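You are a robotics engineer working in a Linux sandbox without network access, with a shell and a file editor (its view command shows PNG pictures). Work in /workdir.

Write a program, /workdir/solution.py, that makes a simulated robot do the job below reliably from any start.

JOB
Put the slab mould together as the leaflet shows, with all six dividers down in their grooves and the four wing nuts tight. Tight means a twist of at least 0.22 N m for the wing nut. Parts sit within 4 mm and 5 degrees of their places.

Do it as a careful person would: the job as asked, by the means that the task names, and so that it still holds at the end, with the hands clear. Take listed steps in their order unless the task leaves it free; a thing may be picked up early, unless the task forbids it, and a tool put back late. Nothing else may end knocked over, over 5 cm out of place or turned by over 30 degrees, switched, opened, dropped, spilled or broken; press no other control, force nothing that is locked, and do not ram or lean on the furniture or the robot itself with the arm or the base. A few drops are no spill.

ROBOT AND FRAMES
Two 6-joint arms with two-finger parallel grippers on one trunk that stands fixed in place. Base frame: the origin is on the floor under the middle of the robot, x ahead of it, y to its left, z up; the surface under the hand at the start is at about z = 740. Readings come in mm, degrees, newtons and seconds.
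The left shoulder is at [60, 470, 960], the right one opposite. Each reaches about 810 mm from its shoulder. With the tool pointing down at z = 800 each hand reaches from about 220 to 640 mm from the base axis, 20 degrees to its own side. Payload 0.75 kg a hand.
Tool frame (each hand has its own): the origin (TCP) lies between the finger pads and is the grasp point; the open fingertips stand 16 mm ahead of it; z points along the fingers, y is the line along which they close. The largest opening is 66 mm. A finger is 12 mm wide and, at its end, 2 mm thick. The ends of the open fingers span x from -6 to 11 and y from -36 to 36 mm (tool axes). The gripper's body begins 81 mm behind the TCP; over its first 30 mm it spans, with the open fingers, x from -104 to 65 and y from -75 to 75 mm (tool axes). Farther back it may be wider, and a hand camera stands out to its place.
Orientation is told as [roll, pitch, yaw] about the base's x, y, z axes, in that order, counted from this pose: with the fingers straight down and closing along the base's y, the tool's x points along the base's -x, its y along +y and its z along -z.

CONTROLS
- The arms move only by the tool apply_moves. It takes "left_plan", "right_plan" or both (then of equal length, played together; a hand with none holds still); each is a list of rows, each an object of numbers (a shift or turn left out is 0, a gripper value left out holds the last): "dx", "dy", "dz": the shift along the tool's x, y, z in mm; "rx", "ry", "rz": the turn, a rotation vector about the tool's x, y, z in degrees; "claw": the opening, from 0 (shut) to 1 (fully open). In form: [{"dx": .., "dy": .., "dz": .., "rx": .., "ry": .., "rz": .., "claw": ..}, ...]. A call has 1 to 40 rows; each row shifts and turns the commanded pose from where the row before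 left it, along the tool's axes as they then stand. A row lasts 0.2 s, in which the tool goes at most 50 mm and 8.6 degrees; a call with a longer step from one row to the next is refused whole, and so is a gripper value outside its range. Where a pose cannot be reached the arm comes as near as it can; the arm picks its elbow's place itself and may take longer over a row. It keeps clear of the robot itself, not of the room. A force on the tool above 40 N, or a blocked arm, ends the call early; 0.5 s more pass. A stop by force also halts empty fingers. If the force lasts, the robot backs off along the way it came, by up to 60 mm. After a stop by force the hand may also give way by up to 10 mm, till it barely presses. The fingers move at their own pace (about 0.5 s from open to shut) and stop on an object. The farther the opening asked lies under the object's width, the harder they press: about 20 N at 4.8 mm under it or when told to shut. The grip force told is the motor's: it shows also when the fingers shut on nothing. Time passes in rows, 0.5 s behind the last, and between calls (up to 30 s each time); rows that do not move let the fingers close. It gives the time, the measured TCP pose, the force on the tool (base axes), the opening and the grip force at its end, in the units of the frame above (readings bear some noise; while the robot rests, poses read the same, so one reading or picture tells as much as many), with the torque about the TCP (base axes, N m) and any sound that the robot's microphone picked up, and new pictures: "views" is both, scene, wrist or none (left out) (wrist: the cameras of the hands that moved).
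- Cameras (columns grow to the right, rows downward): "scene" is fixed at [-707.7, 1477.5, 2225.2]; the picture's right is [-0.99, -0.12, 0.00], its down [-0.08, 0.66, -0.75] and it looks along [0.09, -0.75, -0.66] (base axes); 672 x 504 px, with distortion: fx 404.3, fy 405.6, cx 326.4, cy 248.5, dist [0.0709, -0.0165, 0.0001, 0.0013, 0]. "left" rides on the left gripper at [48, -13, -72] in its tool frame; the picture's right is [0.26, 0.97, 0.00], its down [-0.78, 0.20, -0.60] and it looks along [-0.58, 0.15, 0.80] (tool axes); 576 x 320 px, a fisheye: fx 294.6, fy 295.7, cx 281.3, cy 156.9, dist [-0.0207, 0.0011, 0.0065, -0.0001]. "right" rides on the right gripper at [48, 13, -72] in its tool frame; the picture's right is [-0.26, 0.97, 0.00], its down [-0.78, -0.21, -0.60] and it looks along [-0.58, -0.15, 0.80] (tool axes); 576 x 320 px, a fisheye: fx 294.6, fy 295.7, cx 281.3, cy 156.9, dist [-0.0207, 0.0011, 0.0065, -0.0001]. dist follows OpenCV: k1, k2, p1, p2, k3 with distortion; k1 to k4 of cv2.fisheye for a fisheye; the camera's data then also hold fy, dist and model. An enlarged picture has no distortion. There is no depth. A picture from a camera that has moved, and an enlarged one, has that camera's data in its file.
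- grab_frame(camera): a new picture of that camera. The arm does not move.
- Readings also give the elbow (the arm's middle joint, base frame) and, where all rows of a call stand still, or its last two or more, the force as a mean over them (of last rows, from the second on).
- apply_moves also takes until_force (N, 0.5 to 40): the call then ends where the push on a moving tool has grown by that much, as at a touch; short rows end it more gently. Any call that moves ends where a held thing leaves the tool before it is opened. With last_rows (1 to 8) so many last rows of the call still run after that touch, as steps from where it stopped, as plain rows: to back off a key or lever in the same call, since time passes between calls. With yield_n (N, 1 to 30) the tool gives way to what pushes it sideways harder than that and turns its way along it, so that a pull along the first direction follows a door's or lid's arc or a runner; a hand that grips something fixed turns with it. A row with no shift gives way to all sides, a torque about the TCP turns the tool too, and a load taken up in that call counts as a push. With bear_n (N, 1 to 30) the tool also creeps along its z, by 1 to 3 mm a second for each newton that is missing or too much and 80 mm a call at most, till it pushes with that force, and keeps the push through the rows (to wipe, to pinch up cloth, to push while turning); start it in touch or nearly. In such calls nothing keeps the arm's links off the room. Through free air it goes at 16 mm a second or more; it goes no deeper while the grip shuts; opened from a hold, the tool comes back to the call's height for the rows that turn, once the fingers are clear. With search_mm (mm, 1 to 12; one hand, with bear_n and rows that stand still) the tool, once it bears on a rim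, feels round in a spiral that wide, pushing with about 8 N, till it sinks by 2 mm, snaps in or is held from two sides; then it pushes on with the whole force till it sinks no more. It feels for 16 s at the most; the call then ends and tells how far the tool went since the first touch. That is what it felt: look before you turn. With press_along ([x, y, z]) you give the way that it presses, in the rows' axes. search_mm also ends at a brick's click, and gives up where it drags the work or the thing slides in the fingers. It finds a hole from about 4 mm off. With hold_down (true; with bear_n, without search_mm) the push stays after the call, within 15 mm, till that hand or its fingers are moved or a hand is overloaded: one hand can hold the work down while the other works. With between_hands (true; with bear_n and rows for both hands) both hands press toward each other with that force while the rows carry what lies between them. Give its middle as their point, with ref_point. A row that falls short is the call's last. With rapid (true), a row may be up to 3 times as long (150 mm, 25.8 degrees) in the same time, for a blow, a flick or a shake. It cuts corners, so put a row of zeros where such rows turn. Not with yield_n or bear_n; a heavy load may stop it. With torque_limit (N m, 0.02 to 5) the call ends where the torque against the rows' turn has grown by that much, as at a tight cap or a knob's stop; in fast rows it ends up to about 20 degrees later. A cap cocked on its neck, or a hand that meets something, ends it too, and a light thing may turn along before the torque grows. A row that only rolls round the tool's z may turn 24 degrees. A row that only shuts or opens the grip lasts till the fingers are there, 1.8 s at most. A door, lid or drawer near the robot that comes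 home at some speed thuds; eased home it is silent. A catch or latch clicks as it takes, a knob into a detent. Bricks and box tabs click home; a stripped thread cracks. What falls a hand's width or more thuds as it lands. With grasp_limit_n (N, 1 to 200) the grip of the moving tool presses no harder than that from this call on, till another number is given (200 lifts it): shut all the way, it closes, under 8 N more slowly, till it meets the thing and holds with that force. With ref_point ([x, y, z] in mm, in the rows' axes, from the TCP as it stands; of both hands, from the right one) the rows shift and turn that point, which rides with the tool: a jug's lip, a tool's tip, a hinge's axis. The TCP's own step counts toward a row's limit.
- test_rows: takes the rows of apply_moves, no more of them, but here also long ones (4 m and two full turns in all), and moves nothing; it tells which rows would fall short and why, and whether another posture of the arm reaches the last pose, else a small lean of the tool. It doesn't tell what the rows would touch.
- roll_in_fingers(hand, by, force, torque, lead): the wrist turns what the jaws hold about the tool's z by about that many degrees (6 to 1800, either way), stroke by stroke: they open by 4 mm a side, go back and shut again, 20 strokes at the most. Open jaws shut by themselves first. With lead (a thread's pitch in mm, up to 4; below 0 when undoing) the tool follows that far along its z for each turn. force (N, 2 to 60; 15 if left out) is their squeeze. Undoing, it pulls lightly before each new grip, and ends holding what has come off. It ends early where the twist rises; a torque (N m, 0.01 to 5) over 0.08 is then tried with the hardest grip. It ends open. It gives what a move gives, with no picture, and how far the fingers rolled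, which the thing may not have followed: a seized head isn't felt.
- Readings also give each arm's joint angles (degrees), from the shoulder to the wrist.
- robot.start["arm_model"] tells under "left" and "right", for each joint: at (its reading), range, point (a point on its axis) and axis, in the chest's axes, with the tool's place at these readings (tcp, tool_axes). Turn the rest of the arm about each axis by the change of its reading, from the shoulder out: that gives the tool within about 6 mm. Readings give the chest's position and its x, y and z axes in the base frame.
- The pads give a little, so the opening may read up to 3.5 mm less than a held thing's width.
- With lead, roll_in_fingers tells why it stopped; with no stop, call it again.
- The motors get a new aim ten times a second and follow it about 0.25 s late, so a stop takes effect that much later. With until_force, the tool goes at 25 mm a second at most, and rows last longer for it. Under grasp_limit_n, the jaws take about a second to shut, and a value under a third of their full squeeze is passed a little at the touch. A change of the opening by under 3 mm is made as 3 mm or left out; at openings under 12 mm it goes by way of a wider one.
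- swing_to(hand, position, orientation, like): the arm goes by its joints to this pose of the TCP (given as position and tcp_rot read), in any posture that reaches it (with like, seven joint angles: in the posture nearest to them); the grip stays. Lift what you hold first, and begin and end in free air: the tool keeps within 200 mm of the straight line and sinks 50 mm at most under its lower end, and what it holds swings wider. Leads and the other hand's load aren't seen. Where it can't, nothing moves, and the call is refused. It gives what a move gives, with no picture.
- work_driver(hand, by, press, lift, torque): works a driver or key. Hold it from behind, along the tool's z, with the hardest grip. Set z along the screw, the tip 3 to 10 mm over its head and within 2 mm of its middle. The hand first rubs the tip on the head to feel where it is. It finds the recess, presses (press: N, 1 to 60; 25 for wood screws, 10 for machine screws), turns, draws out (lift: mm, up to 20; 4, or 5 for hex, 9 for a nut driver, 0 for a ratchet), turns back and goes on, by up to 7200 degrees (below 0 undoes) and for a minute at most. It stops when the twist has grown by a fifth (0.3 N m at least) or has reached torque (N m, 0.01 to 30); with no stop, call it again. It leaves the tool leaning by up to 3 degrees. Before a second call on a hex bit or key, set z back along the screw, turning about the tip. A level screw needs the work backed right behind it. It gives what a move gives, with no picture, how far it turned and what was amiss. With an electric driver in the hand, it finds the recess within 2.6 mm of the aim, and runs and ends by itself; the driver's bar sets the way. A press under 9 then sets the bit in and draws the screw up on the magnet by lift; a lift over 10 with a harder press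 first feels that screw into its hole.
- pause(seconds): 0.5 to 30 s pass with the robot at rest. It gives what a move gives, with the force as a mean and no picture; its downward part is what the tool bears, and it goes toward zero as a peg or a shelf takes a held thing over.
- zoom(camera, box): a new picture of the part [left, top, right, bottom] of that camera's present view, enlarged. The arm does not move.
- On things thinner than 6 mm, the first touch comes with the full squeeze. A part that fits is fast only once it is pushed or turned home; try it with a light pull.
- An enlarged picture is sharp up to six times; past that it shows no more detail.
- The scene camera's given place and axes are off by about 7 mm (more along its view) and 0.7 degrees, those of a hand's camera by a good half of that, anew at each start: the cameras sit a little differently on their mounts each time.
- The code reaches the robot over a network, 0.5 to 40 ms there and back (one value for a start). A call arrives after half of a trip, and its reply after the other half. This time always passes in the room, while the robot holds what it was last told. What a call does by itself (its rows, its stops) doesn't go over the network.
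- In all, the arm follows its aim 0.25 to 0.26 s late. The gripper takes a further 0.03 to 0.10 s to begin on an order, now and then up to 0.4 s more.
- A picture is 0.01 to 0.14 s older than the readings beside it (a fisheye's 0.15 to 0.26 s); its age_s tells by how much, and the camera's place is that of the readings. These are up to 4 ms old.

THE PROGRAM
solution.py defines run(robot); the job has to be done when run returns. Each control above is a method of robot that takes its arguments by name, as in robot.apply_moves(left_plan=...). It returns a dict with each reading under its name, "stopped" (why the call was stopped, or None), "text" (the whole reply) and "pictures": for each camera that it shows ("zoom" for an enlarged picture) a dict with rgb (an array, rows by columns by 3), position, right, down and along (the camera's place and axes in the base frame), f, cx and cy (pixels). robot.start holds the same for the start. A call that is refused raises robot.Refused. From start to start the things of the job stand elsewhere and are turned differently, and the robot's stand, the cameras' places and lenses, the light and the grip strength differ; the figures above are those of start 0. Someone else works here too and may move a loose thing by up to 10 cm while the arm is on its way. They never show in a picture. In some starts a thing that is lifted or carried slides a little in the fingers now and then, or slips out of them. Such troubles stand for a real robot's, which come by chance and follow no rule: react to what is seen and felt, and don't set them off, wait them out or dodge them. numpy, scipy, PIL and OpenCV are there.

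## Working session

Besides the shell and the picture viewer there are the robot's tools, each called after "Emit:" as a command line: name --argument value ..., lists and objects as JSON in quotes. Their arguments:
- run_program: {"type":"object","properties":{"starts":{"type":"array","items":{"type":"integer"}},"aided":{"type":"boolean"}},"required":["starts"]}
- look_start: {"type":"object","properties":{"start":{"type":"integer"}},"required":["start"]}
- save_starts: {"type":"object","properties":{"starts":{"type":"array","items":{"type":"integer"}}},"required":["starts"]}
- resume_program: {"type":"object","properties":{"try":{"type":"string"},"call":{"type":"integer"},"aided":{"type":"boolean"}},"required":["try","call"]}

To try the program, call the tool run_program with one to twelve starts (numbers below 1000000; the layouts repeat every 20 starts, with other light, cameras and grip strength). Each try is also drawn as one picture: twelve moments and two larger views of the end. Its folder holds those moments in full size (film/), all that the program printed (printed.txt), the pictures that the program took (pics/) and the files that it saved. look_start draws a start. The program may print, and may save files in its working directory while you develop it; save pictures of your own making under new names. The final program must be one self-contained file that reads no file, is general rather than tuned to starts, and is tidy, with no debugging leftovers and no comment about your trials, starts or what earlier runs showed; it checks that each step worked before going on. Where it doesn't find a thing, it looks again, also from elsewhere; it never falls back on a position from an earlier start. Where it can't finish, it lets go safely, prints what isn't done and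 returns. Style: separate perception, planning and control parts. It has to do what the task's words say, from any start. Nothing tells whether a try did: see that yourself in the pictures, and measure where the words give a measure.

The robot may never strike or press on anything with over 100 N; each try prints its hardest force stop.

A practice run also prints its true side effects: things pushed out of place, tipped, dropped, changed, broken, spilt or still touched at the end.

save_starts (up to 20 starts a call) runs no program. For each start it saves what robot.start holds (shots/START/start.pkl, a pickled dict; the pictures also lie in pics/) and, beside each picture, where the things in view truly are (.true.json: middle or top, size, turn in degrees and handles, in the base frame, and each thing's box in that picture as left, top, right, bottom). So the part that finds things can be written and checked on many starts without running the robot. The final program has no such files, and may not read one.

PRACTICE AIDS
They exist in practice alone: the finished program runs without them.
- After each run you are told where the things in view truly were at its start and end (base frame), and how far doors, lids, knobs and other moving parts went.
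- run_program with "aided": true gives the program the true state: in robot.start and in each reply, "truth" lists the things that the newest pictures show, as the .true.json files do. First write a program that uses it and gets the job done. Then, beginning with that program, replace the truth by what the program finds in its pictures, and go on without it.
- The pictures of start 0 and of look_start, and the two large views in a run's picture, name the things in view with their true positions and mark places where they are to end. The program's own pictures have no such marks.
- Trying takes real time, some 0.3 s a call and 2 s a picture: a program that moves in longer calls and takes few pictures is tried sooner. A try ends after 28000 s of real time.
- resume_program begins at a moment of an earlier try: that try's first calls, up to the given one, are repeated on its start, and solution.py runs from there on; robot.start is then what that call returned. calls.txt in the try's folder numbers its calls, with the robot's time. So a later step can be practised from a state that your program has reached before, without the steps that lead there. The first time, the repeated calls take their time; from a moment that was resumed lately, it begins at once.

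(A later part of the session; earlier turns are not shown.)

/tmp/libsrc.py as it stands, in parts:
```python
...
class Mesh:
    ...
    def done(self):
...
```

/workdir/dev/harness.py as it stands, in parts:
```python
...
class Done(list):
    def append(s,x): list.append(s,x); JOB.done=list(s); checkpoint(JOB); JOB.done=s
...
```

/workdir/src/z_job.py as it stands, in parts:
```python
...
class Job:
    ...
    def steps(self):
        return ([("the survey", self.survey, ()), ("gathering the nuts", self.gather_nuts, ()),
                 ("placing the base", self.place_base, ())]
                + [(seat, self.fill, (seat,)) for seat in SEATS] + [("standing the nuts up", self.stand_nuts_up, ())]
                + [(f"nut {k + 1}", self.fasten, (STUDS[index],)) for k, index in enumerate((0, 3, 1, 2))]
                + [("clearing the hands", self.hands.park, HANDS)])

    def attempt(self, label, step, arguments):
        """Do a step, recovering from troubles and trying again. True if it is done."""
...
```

```bash
cd /workdir; cat src/q_plates.py src/r_nuts.py
```

```text
# ----------------------------------------------------------------------------
# Control: taking, passing and seating walls and dividers
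# ----------------------------------------------------------------------------

def loosen_held(belief, name, spread):
    """Allow for a held plate having moved about the pads; spread is given as for a grip on its faces."""
    grip = inv(belief.bodies[name].local)
    order = range(6) if pinched(grip) == FACES else (0, 2, 1, 3, 5, 4)
    belief.loosen(name, np.take(spread, order), apply(grip, PAD))


def let_slip(belief, name, amount):
    """Allow for a held plate having slid and pivoted between the pads."""
    loosen_held(belief, name, (amount, 0.03, amount, 0.08, amount, 0.05))


def watch_held(hands, name, slip, *views):
    """Measure a held plate, allowing for a longer slide if it does not show after a short one."""
    for amount in (slip, 9.0):
        let_slip(hands.belief, name, amount)
        count, share = showing(hands.see(*views), [name])
        if share > 0.5 or count < 15:
            return


def clasp(hands, hand, name):
    """Shut the fingers on a plate. They set its plane; its place within that plane is as believed."""
    belief, body = hands.belief, hands.belief.bodies[name]
    opening, gap = belief.gap[hand], hands.grip(hand, 0)
    local = inv(belief.pose(hand)) @ belief.pose(name)
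    axis = pinched(inv(local))
    if abs(gap + 0.8 - (body.mesh.high - body.mesh.low)[axis]) > 2.0:
        hands.grip(hand, opening)
        hands.go(hand, raised(belief.pose(hand), 40), speed=15)
        raise Trouble(f"the {hand} hand did not get hold of the {name}")
    pad, normal = apply(inv(local), PAD), local[:3, axis] * np.sign(local[1, axis])
    pad[axis] = body.mesh.centre[axis]
    local = to_pose(np.r_[0, 0, 0, unit(np.cross(normal, (0, 1, 0))) * angle_between(normal, (0, 1, 0))]) @ local
    belief.put(name, body.kind, hand, shift(*PAD - apply(local, pad)) @ local, np.zeros(6))
    loosen_held(belief, name, (1.0, 0.25, 1.0, 0.4, 0.8, 0.3))


def inspect_plate(hands, name):
    """Measure a fallen plate from several sides, and tell which way round it lies. True if it shows."""
    belief, body = hands.belief, hands.belief.bodies[name]
    hand, votes, shares = hands.nearer(middle_of(belief, name)), np.array([6.0, 0, 0, 0]), []
    for swerve in (-65, 0, 65):
        belief.loosen(name, (1.5, 1, 1, 2, 0.5, 0.5), PLATE_MIDDLE)
        hands.see(hands.view_of(hand, middle_of(belief, name), 330, swerve, SLANT))
        view, sights = hands.close_up(hand, middle_of(belief, name), LENGTH[body.kind] / 2 + 15), []
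        for flip in FLIPS:
            twin = belief.copy()
            twin.bodies[name].local = twin.bodies[name].local @ flip
            sights.append(showing(Fit(twin, [view], [name]), [name]))
        votes += [count * (share - 0.5) for count, share in sights]
        shares.append(max(share for _, share in sights))
    T = inv(belief.pose("base")) @ belief.pose(name) @ FLIPS[votes.argmax()]
    belief.put(name, body.kind, "base", T, (1.5, 1, 1, 2, 0.5, 0.5))
    belief.attach(name, None)
    return np.median(shares) > 0.5


def take_plate(hands, hand, grip, name):
    belief, kind = hands.belief, hands.belief.bodies[name].kind
    hands.travel({hand: raised(belief.pose(name) @ grip, 45)}, {hand: opening_for(kind, grip)})
    count, share = showing(hands.look(hand), [name])
    if count > 25 and share < 0.25:
        belief.forget(name)
        raise Moved(name)
    hands.approach(hand, belief.pose(name) @ grip)
    hands.look(hand)
    hands.settle(hand, belief.pose(name) @ grip, 1.5, upright=1.5 if pinched(grip) == FACES else 0.8)
    try:
        clasp(hands, hand, name)
    except Trouble:
        belief.forget(name)
        raise
    hands.withdraw(hand, 32, speed=10)
    watch_held(hands, name, 1.0, hands.view(hand))


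def pass_plate(hands, name, grip, meeting):
    """Hand a plate over in the air to the other hand."""
    belief, kind = hands.belief, hands.belief.bodies[name].kind
    giver = belief.carrier(name)
    taker, opening = OTHER[giver], opening_for(kind, inv(belief.bodies[name].local))
    outward = shift(y=150 * np.sign(belief.arms[taker].shoulder[1]))
    hands.travel({giver: meeting @ inv(belief.bodies[name].local)})
    hands.travel({taker: outward @ raised(belief.pose(name) @ grip, 70)}, {taker: OPENING[kind] + 8}, wary=False)
    watch_held(hands, name, 2.0, hands.view(taker), hands.view(giver))
    hands.go(taker, raised(belief.pose(name) @ grip, 55), speed=20)
    watch_held(hands, name, 0.3, hands.view(taker), hands.view(giver))
    hands.approach(taker, belief.pose(name) @ grip)
    hands.look(taker)
    hands.settle(taker, belief.pose(name) @ grip, 1.2)
    clasp(hands, taker, name)
    hands.grip(giver, opening + 8, 3)
    away = belief.pose(giver) @ shift(z=-45)
    hands.go(giver, away, inv(outward) @ shift(z=30) @ away, speed=20)
    let_slip(belief, name, 1.0)


class Seating:
    """Lowers a held plate into its seat, while the other hand's camera watches."""

    def __init__(self, hands, name, seat):
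        self.hands, self.belief, self.name, self.seat = hands, hands.belief, name, seat
        self.hand, self.kind = self.belief.carrier(name), self.belief.bodies[name].kind
        self.entry = entry_height(self.kind)
        self.corners = np.array([(x * (LENGTH[self.kind] / 2 - 3), 0, 0) for x in (-1, 1)])

    def at(self, rise, sides=(0, 0), along=0.0):
        """The hand's pose with the plate this high above its seat and its two ends this far to the side."""
        yaw = (sides[1] - sides[0]) / LENGTH[self.kind] / RAD
        return self.seat() @ planar(along, np.mean(sides), rise, yaw) @ inv(self.belief.bodies[self.name].local)

    def ends(self):
        """Where the plate's two lower corners are, counted from their seats."""
        return apply(inv(self.seat()) @ self.belief.pose(self.name), self.corners) - self.corners

    def views(self):
        middle = apply(self.belief.pose(self.name), (0, 0, 15))
        return self.hands.view(self.hand), self.hands.close_up(OTHER[self.hand], middle, LENGTH[self.kind] / 2 + 25)

    def check(self, slip, touched=True):
        if touched:
            nudge_mould(self.belief)
        watch_held(self.hands, self.name, slip, *self.views())
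        return self.ends()

    def peck(self, attempt):
        """Come down onto the grooves or studs with a shiver, which grows with the attempts."""
        width = (0.0, 0.8, 1.4)[min(attempt, 2)] if self.kind == "side" else min(1.2 + 0.3 * attempt, 2.0)
        bias = np.array([(0, 0), (0, 0), (1, -1), (-1, 1), (1, 1), (-1, -1), (2, -2), (-2, 2)][attempt % 8]) * 1.2
        poses = []
        for k in range(20):
            sides = bias + width * (np.sin(k * np.pi / 2) + 0.6 * np.sin(k * np.pi / 3) * np.array([-1, 1])) * (k < 18)
            poses.append(self.at(self.entry + 3 - 0.55 * (k + 1), sides))
        self.hands.shiver(self.hand, poses)

    def sweep(self, ends):
        """With one end in, swing the other to and fro over its groove or stud."""
        free, rise = np.eye(2)[ends[:, 2].argmax()], ends[:, 2].mean()
        swings = [1, 2, 3, 4, 3, 2, 1, 0, -1, -2, -3, -4, -5, -4, -3, -2, -1, 0, 1, 2, 3, 4, 5, 3, 1, 0]
        pitch = self.seat() @ shift(z=rise) @ rot_y(np.arctan(-np.diff(ends[:, 2])[0] / LENGTH[self.kind]) / RAD)
        level = inv(self.at(rise)) @ pitch @ inv(self.belief.bodies[self.name].local)
        self.hands.shiver(self.hand, [self.at(rise - 3 - 0.15 * k, swing * free) @ level for k, swing in enumerate(swings)])

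    def enter(self, attempt):
        """Try once to get both ends in."""
        hands, hand = self.hands, self.hand
        hands.go(hand, self.at(self.entry + 6), speed=10)
        self.check(0.7, touched=False)
        hands.settle(hand, self.at(self.entry + 5), 1.0, 3, 2.0)
        self.peck(attempt)
        ends = self.check(2.0)
        for _ in range(2):
            if ends[:, 2].min() < self.entry - 4 < ends[:, 2].max() + 1 and np.abs(ends[ends[:, 2].argmin(), 1]) < 2.5:
                self.sweep(ends)
                ends = self.check(2.0)
        return ends[:, 2].max() < self.entry - 3 and np.abs(ends[:, 1]).max() < 3

    def lower(self):
        """Push the plate home in strokes, levelling it anew wherever it sticks."""
        hands, hand, height, stuck = self.hands, self.hand, self.ends()[:, 2].mean(), 0
        while stuck < 3:
            height = max(height - 14, -3) if height > 17 else -3
            free = hands.go(hand, self.at(height), speed=5, touching=True, rest=2) and hands.lag(hand)[2] < 6
            if height < 0 or not free:
                ends = self.check(1.5)
                if ends[:, 2].max() < 4.5:
                    return True
                height, stuck = ends[:, 2].mean(), stuck + 1
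                hands.go(hand, self.at(height + 3), speed=5, touching=True, rest=0)
        return False

    def insert(self):
        self.hands.attend(OTHER[self.hand], apply(self.seat(), (0, 0, self.entry)))
        self.hands.travel({self.hand: self.at(self.entry + 16)})
        self.check(2.5, touched=False)
        for attempt in range(8):
            if self.enter(attempt) and self.lower():
                return
            self.hands.withdraw(self.hand, self.entry + 8 - self.ends()[:, 2].min(), speed=8)
        raise Trouble(f"the {self.name} does not go in")

    def release(self):
        """Let go, rise, and see that the plate stands in its seat."""
        hands, belief, hand, name = self.hands, self.belief, self.hand, self.name
        hands.go(hand, belief.pose(hand), touching=True, rest=0)
        hands.grip(hand, THICKNESS[self.kind] + 10, 3)
        local = inv(belief.pose("base")) @ self.seat()
        belief.put(name, self.kind, "base", local, (0.8, 0.5, 1.5, 0.6, 0.8, 0.2))
        hands.go(hand, pulled_in(belief.arms[hand], shift(z=60) @ belief.pose(hand)), speed=15)
        hands.grip(hand, MAX_GAP, 2)
        nudge_mould(belief)
        count, share = showing(hands.see(*self.views()), [name])
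        ends = self.ends()
        if share < 0.3 or ends[:, 2].max() > 3.2:
            raise Trouble(f"the {name} is not down in its seat")
        rest = planar(*ends[:, :2].mean(0).clip(-1.5, 1.5), 0, np.diff(ends[:, 1])[0].clip(-1.5, 1.5) / LENGTH[self.kind] / RAD)
        belief.put(name, self.kind, "base", local @ rest, (0.5, 0.3, 0.2, 0.5, 0.1, 0.15))


def nudge_mould(belief):
    """Allow for the base and the parts on it having been jogged."""
    belief.loosen("base", (0.4, 0.4, 0, 0, 0, 0.12))
    for name in belief.children("base"):
        if belief.bodies[name].kind != "nut":
            belief.loosen(name, (0.2, 0.15, 0, 0.15, 0, 0.05))
# ----------------------------------------------------------------------------
# Control: taking, righting and screwing down nuts
# ----------------------------------------------------------------------------

STUD_RISE = STUD_TOP - MOULD_TOP
TWIST_SEATED, TWIST_TIGHT = 0.16, 0.48
SWING_OPENING, LOWEST_GRIP = 62.0, 21.5


def spot_nut(hands, hand, name, spot):
    """Search for a nut around a point, and enter it in the belief. True if there is one."""
    belief = hands.belief
    if name in belief.bodies:
        belief.forget(name)
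    fit = find_nut(belief, hands.close_up(hand, spot, 45), spot, name)
    if fit is not None:
        fit.commit()
        belief.adopt(fit.belief)
    return fit is not None


def sight_nut(hands, hand, name, spread):
    """Measure a nut that may have moved a little. True if it shows."""
    belief = hands.belief
    belief.loosen(name, spread, NUT_MIDDLE)
    fit = Fit(belief, [hands.close_up(hand, middle_of(belief, name), 38)])
    if showing(fit, [name])[1] > 0.5:
        fit.commit()
        return True
    return False


def inspect_nut(hands, name):
    """Look closely at a fallen nut from two sides, as one view leaves its height and roll in doubt."""
    belief = hands.belief
    hand = hands.nearer(middle_of(belief, name))
    for swerve, spread in ((-55, (2.5, 2.5, 2.5, 5, 5, 8)), (55, np.full(6, 0.2))):
        point = middle_of(belief, name)
        hands.see(hands.view_of(hand, point, 215, swerve, SLANT))
        if not sight_nut(hands, hand, name, spread) and not spot_nut(hands, hand, name, point):
            raise Moved(name)


def take_nut(hands, hand, name, hold, grip):
    belief = hands.belief
    opening, least, most, middle = NUT_HOLDS[hold]
    spread = np.array((0.8, 0.8, 0.1, 0, 0, 2) if hold == "hub" else (0.6, 0.6, 0.6, 1.5, 1.5, 3))
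    hands.travel({hand: raised(belief.pose(name) @ grip, 45)}, {hand: opening})
    hands.look(hand)
    if not sight_nut(hands, hand, name, spread):
        spot_nut(hands, hand, name, middle_of(belief, name))
        raise Moved(name)
    hands.approach(hand, belief.pose(name) @ grip, 1.0)
    if not (sight_nut(hands, hand, name, spread / 2) or sight_nut(hands, hand, name, 2 * spread)):
        belief.forget(name)
        raise Trouble(f"the {name} was pushed aside")
    hands.settle(hand, belief.pose(name) @ grip, 1.0, upright=0.9)
    if not least < hands.grip(hand, 0) < most:
        hands.grip(hand, opening)
        belief.forget(name)
        raise Trouble(f"the {hand} hand did not get hold of the {name}")
    local = inv(belief.pose(hand)) @ belief.pose(name)
    local = shift(y=-apply(local, middle)[1]) @ local
    belief.put(name, "nut", hand, local @ rot_z(180 * (local[0, 0] > 0)), np.zeros(6))
    hands.withdraw(hand, 30, speed=10)
    check_held_nut(hands, hand, name, (0.7, 0.3, 0.4, 1.5, 1.5, 3) if hold == "hub" else (1.2, 1.2, 1.5, 4, 4, 5))


def check_held_nut(hands, hand, name, spread):
    if not (sight_nut(hands, hand, name, spread) or sight_nut(hands, hand, name, (2, 2, 2, 10, 10, 10))):
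        raise Trouble(f"the {name} has slipped in the {hand} hand")


def set_nut_down(hands, hand, name, place):
    """Put a held nut down in the pose that place() gives, and see how it has come to rest."""
    belief = hands.belief

    def target(rise):
        return shift(z=rise) @ place() @ inv(belief.bodies[name].local)

    hands.travel({hand: target(30)})
    hands.look(hand)
    check_held_nut(hands, hand, name, (0.5, 0.5, 0.4, 2, 2, 2))
    hands.go(hand, target(4), speed=12)
    hands.settle(hand, target(3), 1.0)
    hands.go(hand, target(-1.2), speed=4, touching=True)
    spot = middle_of(belief, name)
    belief.forget(name)
    hands.grip(hand, max(belief.gap[hand] + 14, 36))
    hands.withdraw(hand, 45, speed=10)
    if not spot_nut(hands, hand, name, spot):
        raise Trouble(f"the {name} did not stay where it was put")


def roll_rows(angle, step):
    count = int(abs(angle) / step) + 1
    return [{"rz": float(angle / count)}] * count


class Screwing:
    """Sets a nut on a stud and runs it down. Turns are headings counted from straight ahead of the shoulder."""

    FIRST_TURN, LAST_TURN = 155.0, -85.0

    def __init__(self, hands, hand, name, stud):
        self.hands, self.belief, self.hand, self.name, self.stud = hands, hands.belief, hand, name, stud
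        self.ahead = bearing(self.belief.arms[hand].shoulder, self.foot())

    def foot(self):
        """Where the stud comes out of the wall."""
        return apply(self.belief.pose("base"), (*self.stud, MOULD_TOP))

    def turn(self):
        return wrap(yaw_of(self.belief.pose(self.hand) @ TOOL_DOWN) - self.ahead)

    def offset(self):
        """Where the nut is, counted from its place on the wall."""
        return self.belief.pose(self.name)[:3, 3] - self.foot()

    def at(self, height, turn, aside=(0, 0)):
        """The hand's pose with the nut that it holds this high over the wall."""
        return planar(*self.foot() + (*aside, height), self.ahead + turn) @ inv(self.belief.bodies[self.name].local)

    def check(self, slip):
        nudge_mould(self.belief)
        self.hands.look(self.hand)
        check_held_nut(self.hands, self.hand, self.name, np.multiply(slip, (1, 0.2, 0.7, 1, 3, 3)))

    def feel(self, width):
        """Rub the nut lightly on the stud's end, steering by the readings, till it sinks."""
        aside, height = np.zeros(2), STUD_RISE + 2.5
        for _ in range(6):
            poses = []
            for k in range(12):
                height = max(height - 0.5, STUD_RISE - 5)
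                shiver = width * (k < 11) * np.array([np.sin(k * np.pi / 2), np.sin(k * np.pi / 2.7)])
                poses.append(self.at(height, self.FIRST_TURN, aside + shiver))
            self.hands.shiver(self.hand, poses)
            if self.offset()[2] < STUD_RISE - 2.5:
                self.hands.go(self.hand, self.at(STUD_RISE - 8, self.FIRST_TURN), speed=2, touching=True)
                return
            if self.offset()[2] < STUD_RISE + 1.5:
                aside = np.clip(aside - 0.8 * self.offset()[:2], -5, 5)

    def start(self):
        """Put the held nut on the stud and give it its first turn under a light push."""
        hands, hand = self.hands, self.hand
        hands.travel({hand: self.at(STUD_RISE + 20, self.FIRST_TURN)})
        self.check(0.6)
        for attempt in range(5):
            hands.go(hand, self.at(STUD_RISE + 5, self.FIRST_TURN), speed=8)
            self.check(0.2)
            hands.settle(hand, self.at(STUD_RISE + 3, self.FIRST_TURN), 0.7, upright=1.2)
            self.feel(1.0 + 0.4 * attempt)
            self.check(0.8)
            if self.offset()[2] < STUD_RISE - 3 and norm(self.offset()[:2]) < 2.5:
                break
            hands.withdraw(hand, STUD_RISE + 8 - self.offset()[2], speed=6)
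        else:
            raise Trouble(f"the {self.name} does not go onto its stud")
        height = self.offset()[2]
        turns = np.linspace(self.FIRST_TURN, self.LAST_TURN, 4)[1:]
        hands.go(hand, *(self.at(height - 2.5, turn) for turn in turns), touching=True)
        self.rest_on_stud(height - 0.5, 1.0)
        hands.go(hand, self.belief.pose(hand), touching=True, rest=0)

    def rest_on_stud(self, height, doubt):
        """Enter the nut as sitting on the stud, its wings across the fingers."""
        local = planar(*self.stud, MOULD_TOP + height, self.ahead + self.turn() - yaw_of(self.belief.pose("base")))
        self.belief.put(self.name, "nut", "base", local, (0.15, 0.15, doubt, 0.3, 0.3, 7))

    def sight(self):
        """Measure the mould, and how the nut stands on its stud."""
        hands, belief, fits = self.hands, self.belief, []
        belief.loosen("base", (2.0, 2.0, 0, 0, 0, 0.6))
        hands.look(self.hand)
        view = hands.close_up(self.hand, middle_of(belief, self.name), 38)
        for turn in (0, 20, -20, 45, -45, 70, -70, 90):
            twin = belief.copy()
            twin.bodies[self.name].local = twin.bodies[self.name].local @ rot_z(turn)
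            fits.append(Fit(twin, [view]))
            if showing(fits[-1], [self.name])[1] > 0.65:
                break
        fit = max(fits, key=lambda fit: showing(fit, [self.name])[1])
        if showing(fit, [self.name])[1] < 0.4:
            raise Trouble(f"the {self.name} does not show on its stud")
        fit.commit()
        belief.adopt(fit.belief)

    def poised(self, turn):
        """The hand's pose for a grip on the hub, with the fingertips well clear of the wall."""
        rise = max(self.offset()[2] + HUB_GRIP_Z, LOWEST_GRIP)
        return tool_pose(self.foot() + rise * UP, self.ahead + turn)

    def wing_turn(self):
        """The turn, far back, at which the fingers stand beside the wings."""
        return wrap(yaw_of(self.belief.pose(self.name)) - self.ahead - 50, 180) + 50

    def regrip(self, looking):
        """Open, line up over the stud, go back and shut on the hub again. True if it is held."""
        hands, hand = self.hands, self.hand
        hands.grip(hand, SWING_OPENING, 2)
        hands.rebase(hand)
        if looking or norm(hands.miss(hand, self.poised(self.turn()))[:2]) > 2.5:
            self.sight()
        hands.settle(hand, self.poised(self.turn()), 1.3, upright=1.3)
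        hands.roll(hand, roll_rows(self.turn() - self.wing_turn(), 23) + [{"rz": 0.0}, {"claw": 0.0}])
        return -3.5 < self.belief.gap[hand] - 2 * HUB_RADIUS < 1.0

    def twist(self):
        return self.hands.reply[self.hand + "_wrist_torque"][2]

    def stroke(self):
        """Turn forward as far as the wrist goes. True if the nut resists."""
        angle = self.turn() - self.LAST_TURN
        free = self.hands.roll(self.hand, roll_rows(angle, 19), torque_limit=TWIST_SEATED)
        self.rest_on_stud(max(self.offset()[2] - angle / 360, 0), 0.6)
        return not free or self.twist() > 2 * TWIST_SEATED

    def tighten(self):
        """Turn on in small steps. True once the twist is surely enough."""
        twists = [0.0]
        while len(twists) < 13 and min(twists[-2:]) < TWIST_TIGHT:
            self.hands.roll(self.hand, [{"rz": 4.0}] + [{"rz": 0.0}] * 3)
            twists.append(self.twist())
        self.rest_on_stud(self.offset()[2], 1.0)
        return min(twists[-2:]) >= TWIST_TIGHT and self.belief.gap[self.hand] > HUB_HEIGHT

    def run_down(self):
        """Turn the nut that sits on the stud till it is tight on the wall."""
        hands, hand, misses = self.hands, self.hand, 0
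        if norm(hands.miss(hand, self.poised(0))[:3]) > 15:
            hands.travel({hand: shift(z=45) @ self.poised(0)}, {hand: SWING_OPENING})
            self.sight()
            hands.approach(hand, self.poised(0))
        for count in range(36):
            if not self.regrip(count % 4 == 0 or misses > 0):
                misses += 1
                if misses > 3:
                    raise Trouble(f"the {hand} hand does not get hold of the {self.name}")
                continue
            misses = 0
            if self.stroke() and self.tighten():
                break
        else:
            raise Trouble(f"the {self.name} does not get tight")
        hands.grip(hand, SWING_OPENING, 2)
        hands.withdraw(hand, 30)
        self.sight()
        if self.offset()[2] > 2.5:
            raise Trouble(f"the {self.name} is tight above the wall")
```

```bash
cd /workdir; cat dev/build.py dev/dbg.py dev/harness.py
```

```text
import sys,glob
src='\n\n'.join(open(f).read().strip('\n')+'\n' for f in sorted(glob.glob('/workdir/src/*.py')))
if sys.argv[1:]!=['final']:
    src+='\n\n'+open('/workdir/dev/dbg.py').read()+open('/workdir/dev/harness.py').read()
    for a in sys.argv[1:]: src+=(open(a).read() if a.endswith('.py') else a)+'\n'
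compile(src,'solution.py','exec')
open('/workdir/solution.py','w').write(src); print(len(src.split('\n')),'lines')
np.set_printoptions(suppress=True,precision=2,linewidth=170)
def overlay(belief,view,scale=2,gamma=1.0,sought=None,spacing=3):
    meshes={n:belief.bodies[n].mesh for n in belief.visible()}
    frames={n:belief.frame(n) for n in [*meshes,view.camera]}
    e=Edges(view,frames,meshes,set(meshes if sought is None else sought),spacing)
    im=view.rgb[...,::-1].astype('f4')*min(6,max(1,130/view.level))
    im=cv2.resize((255*(np.clip(im,0,255)/255)**gamma).astype('u1'),None,fx=scale,fy=scale,interpolation=cv2.INTER_CUBIC)
    if len(e.pixels):
        o,s=e.peaks(4,2); m=pull(o,s,np.zeros(len(o)),1.5*np.hypot(.8,e.blur))[2]
        for p,k in zip(e.pixels,m):
            x,y=np.round((p+.5)*scale-.5).astype(int); im[y:y+2-(scale<1.5),x:x+2-(scale<1.5)]=(0,200,0) if k>.25 else (0,0,255)
    return im
def truth_of(folder):
    import json
    th={}
    for f in glob.glob(folder+'/pics/*.true.json'):
        for t in json.load(open(f))['things']: th[(t['name'],tuple(t['centre']))]=t
    return list(th.values())
def seed_from_truth(b,things,spread=(1,1,0,0,0,.6)):
    get=lambda n:[t for t in things if t['name']==n]
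    t=get('slab mould base')[0]; b.put('base','base',None,planar(*t['centre'][:2],TABLE_Z,t['yaw']),spread)
    s=sorted(get('mould side'),key=lambda t:t['centre'][1])[0]
    b.put('wall holder','wall holder',None,planar(*s['centre'][:2],TABLE_Z,s['yaw'])@shift(0,-20,0),spread)
    s=sorted(get('long divider'),key=lambda t:t['centre'][1])[0]
    b.put('divider holder','divider holder',None,planar(*s['centre'][:2],TABLE_Z,s['yaw'])@shift(0,-60,0),spread)
    for holder,slots in (('wall holder',WALL_SLOTS),('divider holder',DIVIDER_SLOTS)):
        for i,(k,x,y) in enumerate(slots): b.put(f'{k} {i}',k,holder,shift(x,y,HOLDER_FLOOR),(.5,.5,0,.5,0,.2))
def ortho(belief,view,T,xs,ys,res):
    X,Y=np.meshgrid(np.arange(xs[0],xs[1],res),np.arange(ys[1],ys[0],-res))
    px=view.project(apply(inv(belief.pose(view.camera))@T,np.stack([X,Y,0*X],-1)))
    im=cv2.remap(view.rgb[...,::-1],px.astype('f4'),None,cv2.INTER_CUBIC)
    st=10 if res>.09 else 5
    for x in range(int(np.ceil(xs[0]/st))*st,int(xs[1]),st):
        u=int(round((x-xs[0])/res)); cv2.line(im,(u,0),(u,6),(0,0,255),1)
        if x%(2*st)==0: cv2.putText(im,str(x),(u-10,18),0,.35,(0,0,255),1)
    for y in range(int(np.ceil(ys[0]/st))*st,int(ys[1]),st):
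        v=int(round((ys[1]-y)/res)); cv2.line(im,(0,v),(6,v),(0,0,255),1)
        if y%(2*st)==0: cv2.putText(im,str(y),(8,v+4),0,.35,(0,0,255),1)
    return im

# ---- DEV HARNESS ----
import pickle, time, traceback, os, builtins, sys, glob
np.set_printoptions(suppress=True,precision=2,linewidth=200)
TRACE=open('trace.txt','w')
def tr(*a): builtins.print(f'#{REC.n}',*a,file=TRACE,flush=True)
def print(*a): builtins.print(f'#{REC.n}',*a); tr('PRINT',*a)
class Rec:
    def __init__(s,robot):
        s._r=robot; s.start=robot.start; s.Refused=robot.Refused; s.log=[('start',{},s.pack(robot.start))]; s.n=0; s.pics=0; s.truth=[]
    def pack(s,rep):
        rep=dict(rep); rep['pictures']={k:{**p,'rgb':cv2.imencode('.jpg',np.ascontiguousarray(p['rgb']),[1,97])[1]} for k,p in rep.get('pictures',{}).items()}
        return rep
    def __getattr__(s,name):
        def f(**kw):
            try: rep=getattr(s._r,name)(**kw)
            except s._r.Refused as e:
                tr('REFUSED',name,e); s.n+=1; s.log.append((name,kw,str(e))); raise
            s.n+=1; s.log.append((name,kw,s.pack(rep))); s.pics+=len(rep.get('pictures',{}))
            if rep.get('truth'): s.truth=rep['truth']
            ex=[x for x in rep['text'].split('\n') if not x.startswith(('left_','right_','time_s','chest','pictures','truth','stops so far')) and 'joints allow' not in x]
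            if (ex or rep.get('stopped')) and name not in('zoom','grab_frame'): tr(f'!! {name}:',ex)
            return rep
        return f
    def save(s): pickle.dump(s.log,open('log.pkl','wb'))
def dump_belief(B):
    d=dict(vars(B)); d['bodies']={n:{k:v for k,v in vars(b).items() if k!='mesh'} for n,b in B.bodies.items()}; d['arms']={h:vars(a) for h,a in B.arms.items()}
    return copy.deepcopy(d)
def load_belief(d):
    B=Belief.__new__(Belief); vars(B).update(copy.deepcopy(d))
    def mk(c,v): o=c.__new__(c); vars(o).update(v); return o
    B.bodies={n:mk(Body,{**v,'mesh':MESHES.get(v['kind'])}) for n,v in B.bodies.items()}; B.arms={h:mk(Arm,v) for h,v in B.arms.items()}
    return B
def checkpoint(job,tag=''):
    H=dict(vars(job.hands)); [H.pop(k) for k in('robot','belief')]; H['lens']={h:vars(v) for h,v in H['lens'].items()}; H['reply']={k:v for k,v in H['reply'].items() if k!='pictures'}
    pickle.dump((dump_belief(job.belief),H,{k:(list(v) if k=='done' else v) for k,v in vars(job).items() if k not in('belief','hands')},REC.n),open(f'ck{REC.n}.pkl','wb')); tr('CHECKPOINT',tag,job.done[-1:], 't',job.hands.reply['time_s'])
def restore(path,robot):
    b,H,J,n=pickle.load(open(path,'rb')); job=Job.__new__(Job); vars(job).update(J); job.belief=load_belief(b)
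    job.hands=Hands.__new__(Hands); vars(job.hands).update(H,robot=robot,belief=job.belief)
    for h,v in H['lens'].items(): o=View.__new__(View); vars(o).update(v); job.hands.lens[h]=o
    if robot is not None: robot.n=n
    return job
class Done(list):
    def append(s,x): list.append(s,x); JOB.done=list(s); checkpoint(JOB); JOB.done=s
_commit=Fit.commit
def _dbg_commit(self):
    _commit(self)
    if 'REC' in globals():
        tr('   fit',' '.join(f'{n}:{c}/{sh:.2f}' for n,(c,sh) in sorted(self.seen.items()) if c>9 and 'finger' not in n),f'z2 {self.surprise:.0f}')
        if globals().get('DRAW',True):
            for i,e in enumerate(self.edges):
                v=e.view; cv2.imwrite(f'o{REC.n:04d}_{i}.jpg',overlay(self.belief,v,1.5 if v.dist is not None else 1),[1,85])
Fit.commit=_dbg_commit
def traced(owner,name,after=None,before=None):
    g=globals(); f=g[name] if owner is None else getattr(owner,name)
    def w(*a,**k):
        if before: before(*a,**k)
        r=f(*a,**k)
        if after: after(r,*a,**k)
        return r
    if owner is None: g[name]=w
    else: setattr(owner,name,w)
def true_near(kind,p):
    c=[t for t in REC.truth if kind in t['name']]
    if not c: return ''
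    t=min(c,key=lambda t:norm(np.array(t['centre'])-p)); return f"true-est {(np.array(t['centre'])-p).round(1)} yaw {t['yaw']} tilt {t['tilt']}"
def _chk(r,s,*a,**k):
    B=s.belief; G=inv(B.bodies[s.name].local)
    tr('check ends',r.ravel().round(1),'lag',s.hands.lag(s.hand).round(1),'pad',apply(G,PAD).round(1),'lean',round(np.degrees(np.arcsin(G[0,2])),1),'gap',B.gap[s.hand],true_near(s.kind,apply(B.pose(s.name),(0,0,25))),round(yaw_of(B.pose(s.name)),1))
traced(Seating,'check',_chk)
traced(Seating,'peck',before=lambda s,a:tr('peck',a,s.ends().ravel().round(1)))
traced(Seating,'sweep',before=lambda s,e:tr('sweep'))
traced(Seating,'lower',lambda r,s:tr('lowered',r))
traced(Seating,'release',lambda r,s:tr('released',s.name,s.ends().ravel().round(1)))
def _grip(g): return f"{apply(g,PAD).round()} {'faces' if pinched(g)==FACES else 'EDGES'} {g[:3,2].round(2)}"
def _plate(B,n):
    T=B.pose(n); return f"{n} {middle_of(B,n).round(1)} yaw {yaw_of(T):.0f} pitch {-np.arcsin(T[2,0])/RAD:.0f} roll {np.arctan2(T[2,1],T[2,2])/RAD:.0f} tilt {tilt_of(T):.0f} {true_near(B.bodies[n].kind,middle_of(B,n))}"
traced(None,'take_plate',before=lambda H,h,g,n:tr('== carry',n,h,_grip(g),_plate(H.belief,n)))
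traced(None,'pass_plate',before=lambda H,n,g,m:tr('pass',n,'held',_grip(inv(H.belief.bodies[n].local)),'to',_grip(g),m[:3,3].round()))
traced(None,'inspect_plate',lambda r,H,n:tr('inspected',r,_plate(H.belief,n)),lambda H,n:tr('found plate',_plate(H.belief,n)))
traced(Job,'search_plate',before=lambda j,n:tr('search plate',_plate(j.belief,n)))
traced(None,'clasp',lambda r,H,h,n:tr('clasp',h,n,'gap',H.belief.gap[h]))
traced(None,'haul',lambda r,H,p,g:tr('hauled to',p[-1].round(),'at',H.belief.pose('base')[:2,3].round(),round(yaw_of(H.belief.pose('base')),1),g))
traced(Job,'search',lambda r,j,k:tr('found',k,j.belief.pose(k)[:2,3].round(),round(yaw_of(j.belief.pose(k)))))
traced(Job,'survey',lambda r,j:tr('front',j.belief.front,'back',j.belief.back,*[(k,j.belief.pose(k)[:2,3].round(1)) for k in SLOTS]))
def _nut(B,n):
    T=B.pose(n); return f"{n} {middle_of(B,n).round(1)} tilt {tilt_of(T):.0f} yaw {yaw_of(T):.0f} roll {np.arcsin(T[2,0])/RAD:.0f} {true_near('nut',middle_of(B,n))}"
traced(None,'spot_nut',lambda r,H,h,n,s:tr('spot',s.round(),_nut(H.belief,n) if r else None))
traced(None,'sight_nut',lambda r,H,h,n,s:tr('sight',r,_nut(H.belief,n),'in tool',apply(inv(H.belief.pose(h)),middle_of(H.belief,n)).round(1),'gap',H.belief.gap[h]))
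traced(None,'take_nut',before=lambda H,h,n,b,g:tr('== take',h,n,b,'askew',round(angle_between(-g[:3,2],UP)),'lean',round(tilt_of(H.belief.pose(n)@g@TOOL_DOWN))))
traced(None,'set_nut_down',before=lambda H,h,n,p:tr('set down',p()[:3,3].round(),'tilt',round(tilt_of(p())),'lean',round(tilt_of(p()@inv(H.belief.bodies[n].local)@TOOL_DOWN))))
traced(Job,'right_nut',lambda r,j,n:tr('right_nut',r,n))
def _off(s): return (s.belief.pose(s.hand)[:3,3]-s.foot()).round(1)
traced(Screwing,'check',lambda r,s,x:tr('on stud',s.offset().round(1),'lag',s.hands.lag(s.hand).round(1)))
traced(Hands,'shiver',lambda r,H,h,p:tr('shiver lag',H.lag(h).round(1)) if VERBOSE else 0)
traced(Screwing,'sight',lambda r,s:tr('sight h',s.offset()[2].round(1),'turn',round(s.turn()),'off',_off(s),_nut(s.belief,s.name)))
traced(Screwing,'regrip',lambda r,s,l:tr('regrip',r,round(s.turn()),'gap',s.belief.gap[s.hand],_off(s)) if not r or VERBOSE else 0)
traced(Screwing,'stroke',lambda r,s:tr('stroke',r,s.twist(),round(s.turn()),'gap',s.belief.gap[s.hand],_off(s)) if r or VERBOSE else 0)
traced(Screwing,'tighten',lambda r,s:tr('tighten',r,s.twist(),round(s.turn()),'gap',s.belief.gap[s.hand],_off(s)))
traced(Screwing,'run_down',lambda r,s:tr('down',s.offset().round(1),_nut(s.belief,s.name)))
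traced(Job,'recover',before=lambda j,t:checkpoint(j,'trouble'))
VERBOSE=False
def run(robot):
    global REC,JOB
    REC=Rec(robot); t0=time.time()
    try:
        JOB=restore(glob.glob('/workdir/runs/'+RESUME)[0],REC) if globals().get('RESUME') else Job(REC)
        JOB.done=Done(JOB.done)
        globals().get('experiment',Job.work)(JOB)
    except Exception: print(traceback.format_exc()[-900:])
    finally:
        REC.save(); builtins.print(os.getcwd()[-14:],'calls',REC.n,'pics',REC.pics,'real',round(time.time()-t0),'cpu',round(time.process_time()),'done',len(JOB.done))
```

```bash
cd /workdir; cat > dev/x5.py <<'EOF'
RESUME="025_start4/ck190.pkl"
def experiment(job):
    for label, step, arguments in job.steps():
        if label not in job.done:
            if not job.attempt(label, step, arguments): return
            job.done.append(label)
            if label=='end +': return
EOF
python3 dev/build.py dev/x5.py; grep -v "   fit" runs/025_start4/trace.txt | sed -n 1,200p | tail -25 | cut -c1-220; cat dev/lib.py dev/logs.py dev/mont.py
```

```text
3132 lines
#141 lowered True
#147 released side #3 [0.7 0.2 0.  0.7 0.5 0. ]
#147 CHECKPOINT  ['side +'] t 217.8
#147 == carry end #0 left 0 [ 0.  0. 35.] 
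#158 clasp left end #0 gap 11.0
#165 check ends [-4.1 -0.1 70.3 -4.1 -0.5 70.9] lag [0. 0. 0.] pad [ 0.5 -0.  36.2] lean -0.1 gap 11.0 true-est [-1.5 -1.  -0.6] yaw 3.0 tilt 0 3.2
#168 check ends [-0.6  1.5 54.5 -0.6  1.7 53.6] lag [0. 0. 0.] pad [ 0.5 -0.  36.1] lean -0.1 gap 11.0 true-est [-2.1 -1.2 -0. ] yaw 3.0 tilt 1 3.3
#169 peck 0 [-0.2  0.3 54.7 -0.2  0.5 53.8]
#172 check ends [ 1.1 -0.8 43.1  1.1 -0.3 44. ] lag [ 0.8 -0.7  1.8] pad [ 0.5 -0.  36.2] lean -0.0 gap 11.0 true-est [-3.1 -0.1  0.5] yaw 3.0 tilt 0 3.4
#177 check ends [ 1.6 -1.1 -0.3  1.6 -0.8  0.3] lag [ 1.6 -1.1  2.7] pad [ 0.6 -0.  36.1] lean 0.2 gap 11.0 true-est [-2.7 -0.4 -0. ] yaw 3.0 tilt 0 3.1
#177 lowered True
#183 released end #0 [ 1.6 -0.7  0.   1.6 -0.7  0. ]
#183 CHECKPOINT  ['end -'] t 259.4
#183 == carry end #1 left 0 [ 0.  0. 35.] 
#189 clasp left end #1 gap 11.0
#190 !! apply_moves: ['stopped in row 6 (left hand): the held thing left the tool; the commanded pose is now the measured one']
#190 PRINT end +: the end #1 has slipped out of the hand
#190 CHECKPOINT trouble ['end -'] t 269.6
#192 PRINT end +: no part for the seat 'end +' is in sight
#192 CHECKPOINT trouble ['end -'] t 272.8
#193 PRINT end +: no part for the seat 'end +' is in sight
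#193 CHECKPOINT trouble ['end -'] t 274.3
#193 PRINT end +: no part for the seat 'end +' is in sight
#193 CHECKPOINT trouble ['end -'] t 274.3
#193 PRINT end +: no part for the seat 'end +' is in sight
import glob,os,pickle,sys,time
def source(upto='z'):
    return ''.join(open(f).read() for f in sorted(glob.glob('/workdir/src/*.py')) if os.path.basename(f)[0]<=upto)
open('/tmp/libsrc.py','w').write(source())
exec(compile(source(),'/tmp/libsrc.py','exec'))
exec(open('/workdir/dev/dbg.py').read())
from mont import mont
def load_belief(d):
    B=Belief.__new__(Belief); vars(B).update(copy.deepcopy(d))
    def mk(c,v): o=c.__new__(c); vars(o).update(v); return o
    B.bodies={n:mk(Body,{**v,'mesh':MESHES.get(v['kind'])}) for n,v in B.bodies.items()}; B.arms={h:mk(Arm,v) for h,v in B.arms.items()}
    return B
def load_view(v):
    o=View.__new__(View); vars(o).update(v); return o
import sys; sys.path.insert(0,'/workdir/dev')
from lib import *
def load(run):
    log=pickle.load(open(glob.glob(f'/workdir/runs/{run}*/log.pkl')[0],'rb'))
    return log
def unpack(rep):
    rep=dict(rep); rep['pictures']={k:{**p,'rgb':cv2.imdecode(p['rgb'],1)} for k,p in rep['pictures'].items()}; return rep
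def aims(log):
    st=log[0][2]; arms={h:Arm(st,h) for h in HANDS}; aim={h:read_pose(st,h) for h in HANDS}
    for n,(name,kw,rep) in enumerate(log):
        if isinstance(rep,str): continue
        if name=='swing_to':
            h=kw['hand']; aim[h]=read_pose({h+'_position':kw['position'],h+'_tcp_rot':kw['orientation']},h)
        if name=='apply_moves':
            for h in HANDS:
                if h+'_plan' in kw:
                    tr=[]
                    for r in kw[h+'_plan']:
                        aim[h]=aim[h]@to_pose([r.get(k,0) for k in ROW_KEYS]); tr.append(arms[h].inverse(aim[h]))
                    yield n,h,arms[h],tr,arms[h].read(rep),rep
                    if rep['stopped']: aim[h]=read_pose(rep,h)
def survey(s):
    log=pickle.load(open(f'/workdir/runs/{"012" if s<10 else "013"}_start{s}/log.pkl','rb'))
    th={}
    for n,kw,r in log:
        for t in r.get('truth',[]): th[(t['name'],tuple(t['centre']))]=t
    return unpack(log[0][2]),[(kw['camera'],{**log[i-1][2],**unpack(r)}) for i,(n,kw,r) in enumerate(log) if n=='grab_frame'],list(th.values())
def snaps(s):
    st,P,th=survey(s); out=[]
    for (B,rgb,h),(h,r) in zip(pickle.load(open(f'/tmp/snap{s}.pkl','rb')),P):
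        for b in B.bodies.values(): b.mesh=MESHES.get(b.kind)
        out.append((B,View(r['pictures'][h],h)))
    return out,th
def views(run,ck,lo=0,hi=1e9):
    log=load(run); out=[]
    B0=load_belief(pickle.load(open(glob.glob(f'/workdir/runs/{run}*/ck{ck}.pkl')[0],'rb'))[0]); last=log[0][2]
    for i,(n,kw,r) in enumerate(log):
        if isinstance(r,str): continue
        if 'left_position' in r: last=r
        if n in('grab_frame','zoom') and lo<=i<=hi:
            B=B0.copy(); B.follow(last); p=unpack(r)['pictures']; out.append((i,B,View(p.get('zoom') or p[kw['camera']],kw['camera'])))
    return out
import sys,cv2,numpy as np,os
def mont(files,out,cols=2,scale=1.0):
    ims=[]
    for f in files:
        im=cv2.imread(f) if isinstance(f,str) else f
        if scale!=1: im=cv2.resize(im,None,fx=scale,fy=scale,interpolation=cv2.INTER_CUBIC if scale>1 else cv2.INTER_AREA)
        if isinstance(f,str): cv2.putText(im,os.path.basename(f),(3,14),0,0.45,(0,255,255),1)
        ims.append(im)
    h=max(i.shape[0] for i in ims); w=max(i.shape[1] for i in ims)
    rows=(len(ims)+cols-1)//cols
    M=np.zeros((rows*h,cols*w,3),np.uint8)
    for k,im in enumerate(ims): M[k//cols*h:k//cols*h+im.shape[0],k%cols*w:k%cols*w+im.shape[1]]=im
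    cv2.imwrite(out,M)
if __name__=='__main__':
    mont(sys.argv[4:],sys.argv[1],int(sys.argv[2]),float(sys.argv[3]))
```

Emit:
resume_program --try "025_start4" --call 190 --aided true

```text
start 4: the program ran to its end; ended at 335 s after 47 calls; force stops 0; side effects: none; picture: runs/026_start4/film.png
truly, at the start (base frame, mm): slab mould base middle [543.0, 158.0, 780.0], turned -89.0 degrees; mould side middle [518.0, 555.0, 775.0], turned -11.0 degrees; mould end middle [553.0, 450.0, 775.0], turned -11.0 degrees; long divider middle [513.0, -52.0, 775.0], turned -1.0 degrees; mould side middle [508.0, 506.0, 775.0], turned -11.0 degrees; mould end middle [545.0, 407.0, 775.0], turned -11.0 degrees; long divider middle [512.0, -92.0, 775.0], turned -1.0 degrees; short divider middle [511.0, -132.0, 775.0], turned -1.0 degrees; short divider middle [510.0, -172.0, 775.0], turned -1.0 degrees; short divider middle [509.0, -212.0, 775.0], turned -1.0 degrees; short divider middle [508.0, -252.0, 775.0], turned -1.0 degrees; wing nut middle [516.0, 380.0, 751.0], turned 174.0 degrees; wing nut middle [424.0, 430.0, 762.0], turned -11.0 degrees; wing nut middle [416.0, 478.0, 758.0], turned 139.0 degrees; wing nut middle [360.0, 466.0, 758.0], turned -122.0 degrees; divider holder middle [510.0, -152.0, 752.0], turned -91.0 degrees
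truly, at the end (base frame, mm): slab mould base middle [377.0, 215.0, 780.0], turned -87.0 degrees; mould side middle [283.0, 209.0, 783.0], turned -87.0 degrees; mould end middle [373.0, 333.0, 783.0], turned -177.0 degrees; long divider middle [513.0, -52.0, 775.0], turned -1.0 degrees; mould side middle [473.0, 219.0, 783.0], turned 93.0 degrees; mould end middle [386.0, 95.0, 783.0], turned 3.0 degrees; long divider middle [512.0, -92.0, 775.0], turned -1.0 degrees; short divider middle [511.0, -132.0, 775.0], turned -1.0 degrees; short divider middle [510.0, -172.0, 775.0], turned -1.0 degrees; short divider middle [509.0, -212.0, 775.0], turned -1.0 degrees; short divider middle [508.0, -252.0, 775.0], turned -1.0 degrees; wing nut middle [516.0, 380.0, 751.0], turned 174.0 degrees; wing nut middle [424.0, 430.0, 762.0], turned -11.0 degrees; wing nut middle [417.0, 477.0, 758.0], turned 139.0 degrees; wing nut middle [361.0, 468.0, 758.0], turned -122.0 degrees; wall holder middle [504.0, 486.0, 752.0], turned -101.0 degrees
uns/026_start4 calls 237 pics 23 real 84 cpu 9 done 7
```

```bash
cd /workdir; cat runs/026_start4/trace.txt | cut -c1-240 | head -50; ls runs/026_start4 | head -50
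```

```text
#190 search plate end #1 [556.5 452.4 802.1] yaw -11 pitch -0 roll 0 tilt 0 
#193    fit base:77/0.71 divider holder:18/0.72 nut #0:39/1.00 nut #1:31/1.00 nut #2:37/0.92 nut #3:40/0.65 side #2:44/0.66 side #3:27/0.74 wall holder:47/0.94 z2 21
#195    fit base:41/0.73 nut #0:47/1.00 nut #1:45/0.80 nut #2:22/0.82 nut #3:27/0.89 side #2:57/0.89 side #3:34/0.97 wall holder:101/0.98 z2 23
#197    fit base:43/0.93 divider holder:36/0.94 end #0:17/1.00 nut #0:48/1.00 nut #2:33/0.94 nut #3:30/0.90 side #2:78/0.71 wall holder:74/0.96 z2 5
#197    fit end #1:61/0.80 z2 1
#197 found plate end #1 [557.4 452.  775.1] yaw -11 pitch 0 roll 0 tilt 0 true-est [-3.4 -2.  -0.1] yaw -11.0 tilt 0
#199    fit base:86/0.67 divider holder:15/0.80 end #1:84/0.83 nut #0:43/1.00 nut #1:32/0.88 nut #2:40/0.80 nut #3:44/0.61 side #2:40/0.82 side #3:37/0.81 wall holder:54/1.00 z2 13
#202    fit base:14/0.93 end #1:85/0.84 nut #0:28/1.00 nut #2:29/0.93 nut #3:34/0.82 side #2:163/0.85 wall holder:67/0.97 z2 19
#205    fit base:43/0.67 end #1:85/0.96 nut #0:47/1.00 nut #1:51/0.84 nut #2:34/0.91 nut #3:65/0.58 side #2:51/0.92 side #3:29/1.00 wall holder:119/0.98 z2 18
#206 inspected True end #1 [557.5 452.1 775. ] yaw -11 pitch -0 roll 1 tilt 1 true-est [-3.5 -2.1 -0. ] yaw -11.0 tilt 0
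#206 == carry end #1 left [ 0.  0. 35.] faces [ 0.  0. -1.] end #1 [557.5 452.1 775. ] yaw -11 pitch -0 roll 1 tilt 1 true-est [-3.5 -2.1 -0. ] yaw -11.0 tilt 0
#208    fit end #1:122/0.71 nut #3:11/1.00 wall holder:50/1.00 z2 3
#211    fit end #1:173/0.64 nut #3:34/0.97 wall holder:54/0.98 z2 2
#212 clasp left end #1 gap 11.2
#214    fit end #1:154/0.83 nut #3:16/1.00 wall holder:43/0.98 z2 9
#216    fit base:90/0.71 end #0:47/0.64 end #1:42/0.95 long #0:21/0.48 nut #0:28/0.86 nut #1:21/0.90 nut #2:47/0.85 side #2:125/0.95 side #3:77/0.83 wall holder:43/1.00 z2 8
#219    fit base:108/0.87 end #0:91/1.00 end #1:381/0.76 nut #1:44/0.73 side #2:155/0.90 side #3:140/0.84 wall holder:195/0.99 z2 41
#219 check ends [ 0.7  0.4 71.   0.6  0.6 67.3] lag [0. 0. 0.] pad [-0.5  0.1 33.2] lean 0.1 gap 11.0 true-est [-2.6 -0.2 -0.1] yaw -177.0 tilt 1 -176.9
#222    fit base:119/0.85 end #0:77/0.92 end #1:383/0.73 nut #1:50/0.88 side #2:140/0.89 side #3:151/0.79 wall holder:159/0.99 z2 21
#222 check ends [-1.  -0.2 56.2 -1.  -0.6 56.7] lag [0. 0. 0.] pad [-0.5  0.1 33.1] lean 0.0 gap 11.0 true-est [-2.8 -0.9 -0.5] yaw -177.0 tilt 0 -177.2
#223 peck 0 [ 0.5 -1.  54.   0.5 -0.2 54.5]
#226    fit base:84/0.74 end #0:71/0.99 end #1:385/0.76 nut #1:75/0.88 nut #2:38/0.55 side #2:136/0.89 side #3:164/0.77 wall holder:149/1.00 z2 39
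#226 check ends [-1.6  0.1 43.7 -1.6 -0.  42.5] lag [ 1.2 -0.   0.7] pad [-0.5  0.1 33.1] lean 0.2 gap 11.0 true-est [-2.9 -0.4 -0.1] yaw -177.0 tilt 1 -177.1
#231    fit base:147/0.71 end #0:42/0.81 end #1:316/0.74 nut #1:96/0.75 nut #2:12/0.58 side #2:119/0.93 side #3:270/0.77 wall holder:167/0.99 z2 31
#231 check ends [-1.5 -0.2  0.5 -1.5  0.1  0. ] lag [0.7 0.4 2.8] pad [-0.5  0.1 33.1] lean 0.3 gap 11.0 true-est [-3.   0.1 -0.3] yaw -177.0 tilt 0 -177.0
#231 lowered True
#237    fit base:171/0.74 end #0:75/1.00 end #1:334/0.79 nut #0:52/0.96 nut #1:93/0.87 nut #2:54/0.56 side #2:201/0.86 side #3:333/0.86 wall holder:215/0.99 z2 28
#237 released end #1 [-1.5 -0.   0.  -1.5 -0.2  0. ]
#237 CHECKPOINT  ['end +'] t 335.3
calls.txt
ck237.pkl
film
film.png
log.pkl
o0193_0.jpg
o0195_0.jpg
o0197_0.jpg
o0199_0.jpg
o0202_0.jpg
o0205_0.jpg
o0208_0.jpg
o0211_0.jpg
o0214_0.jpg
o0216_0.jpg
o0219_0.jpg
o0219_1.jpg
o0222_0.jpg
o0222_1.jpg
o0226_0.jpg
o0226_1.jpg
o0231_0.jpg
o0231_1.jpg
o0237_0.jpg
o0237_1.jpg
pics
printed.txt
solution.py
trace.txt
```

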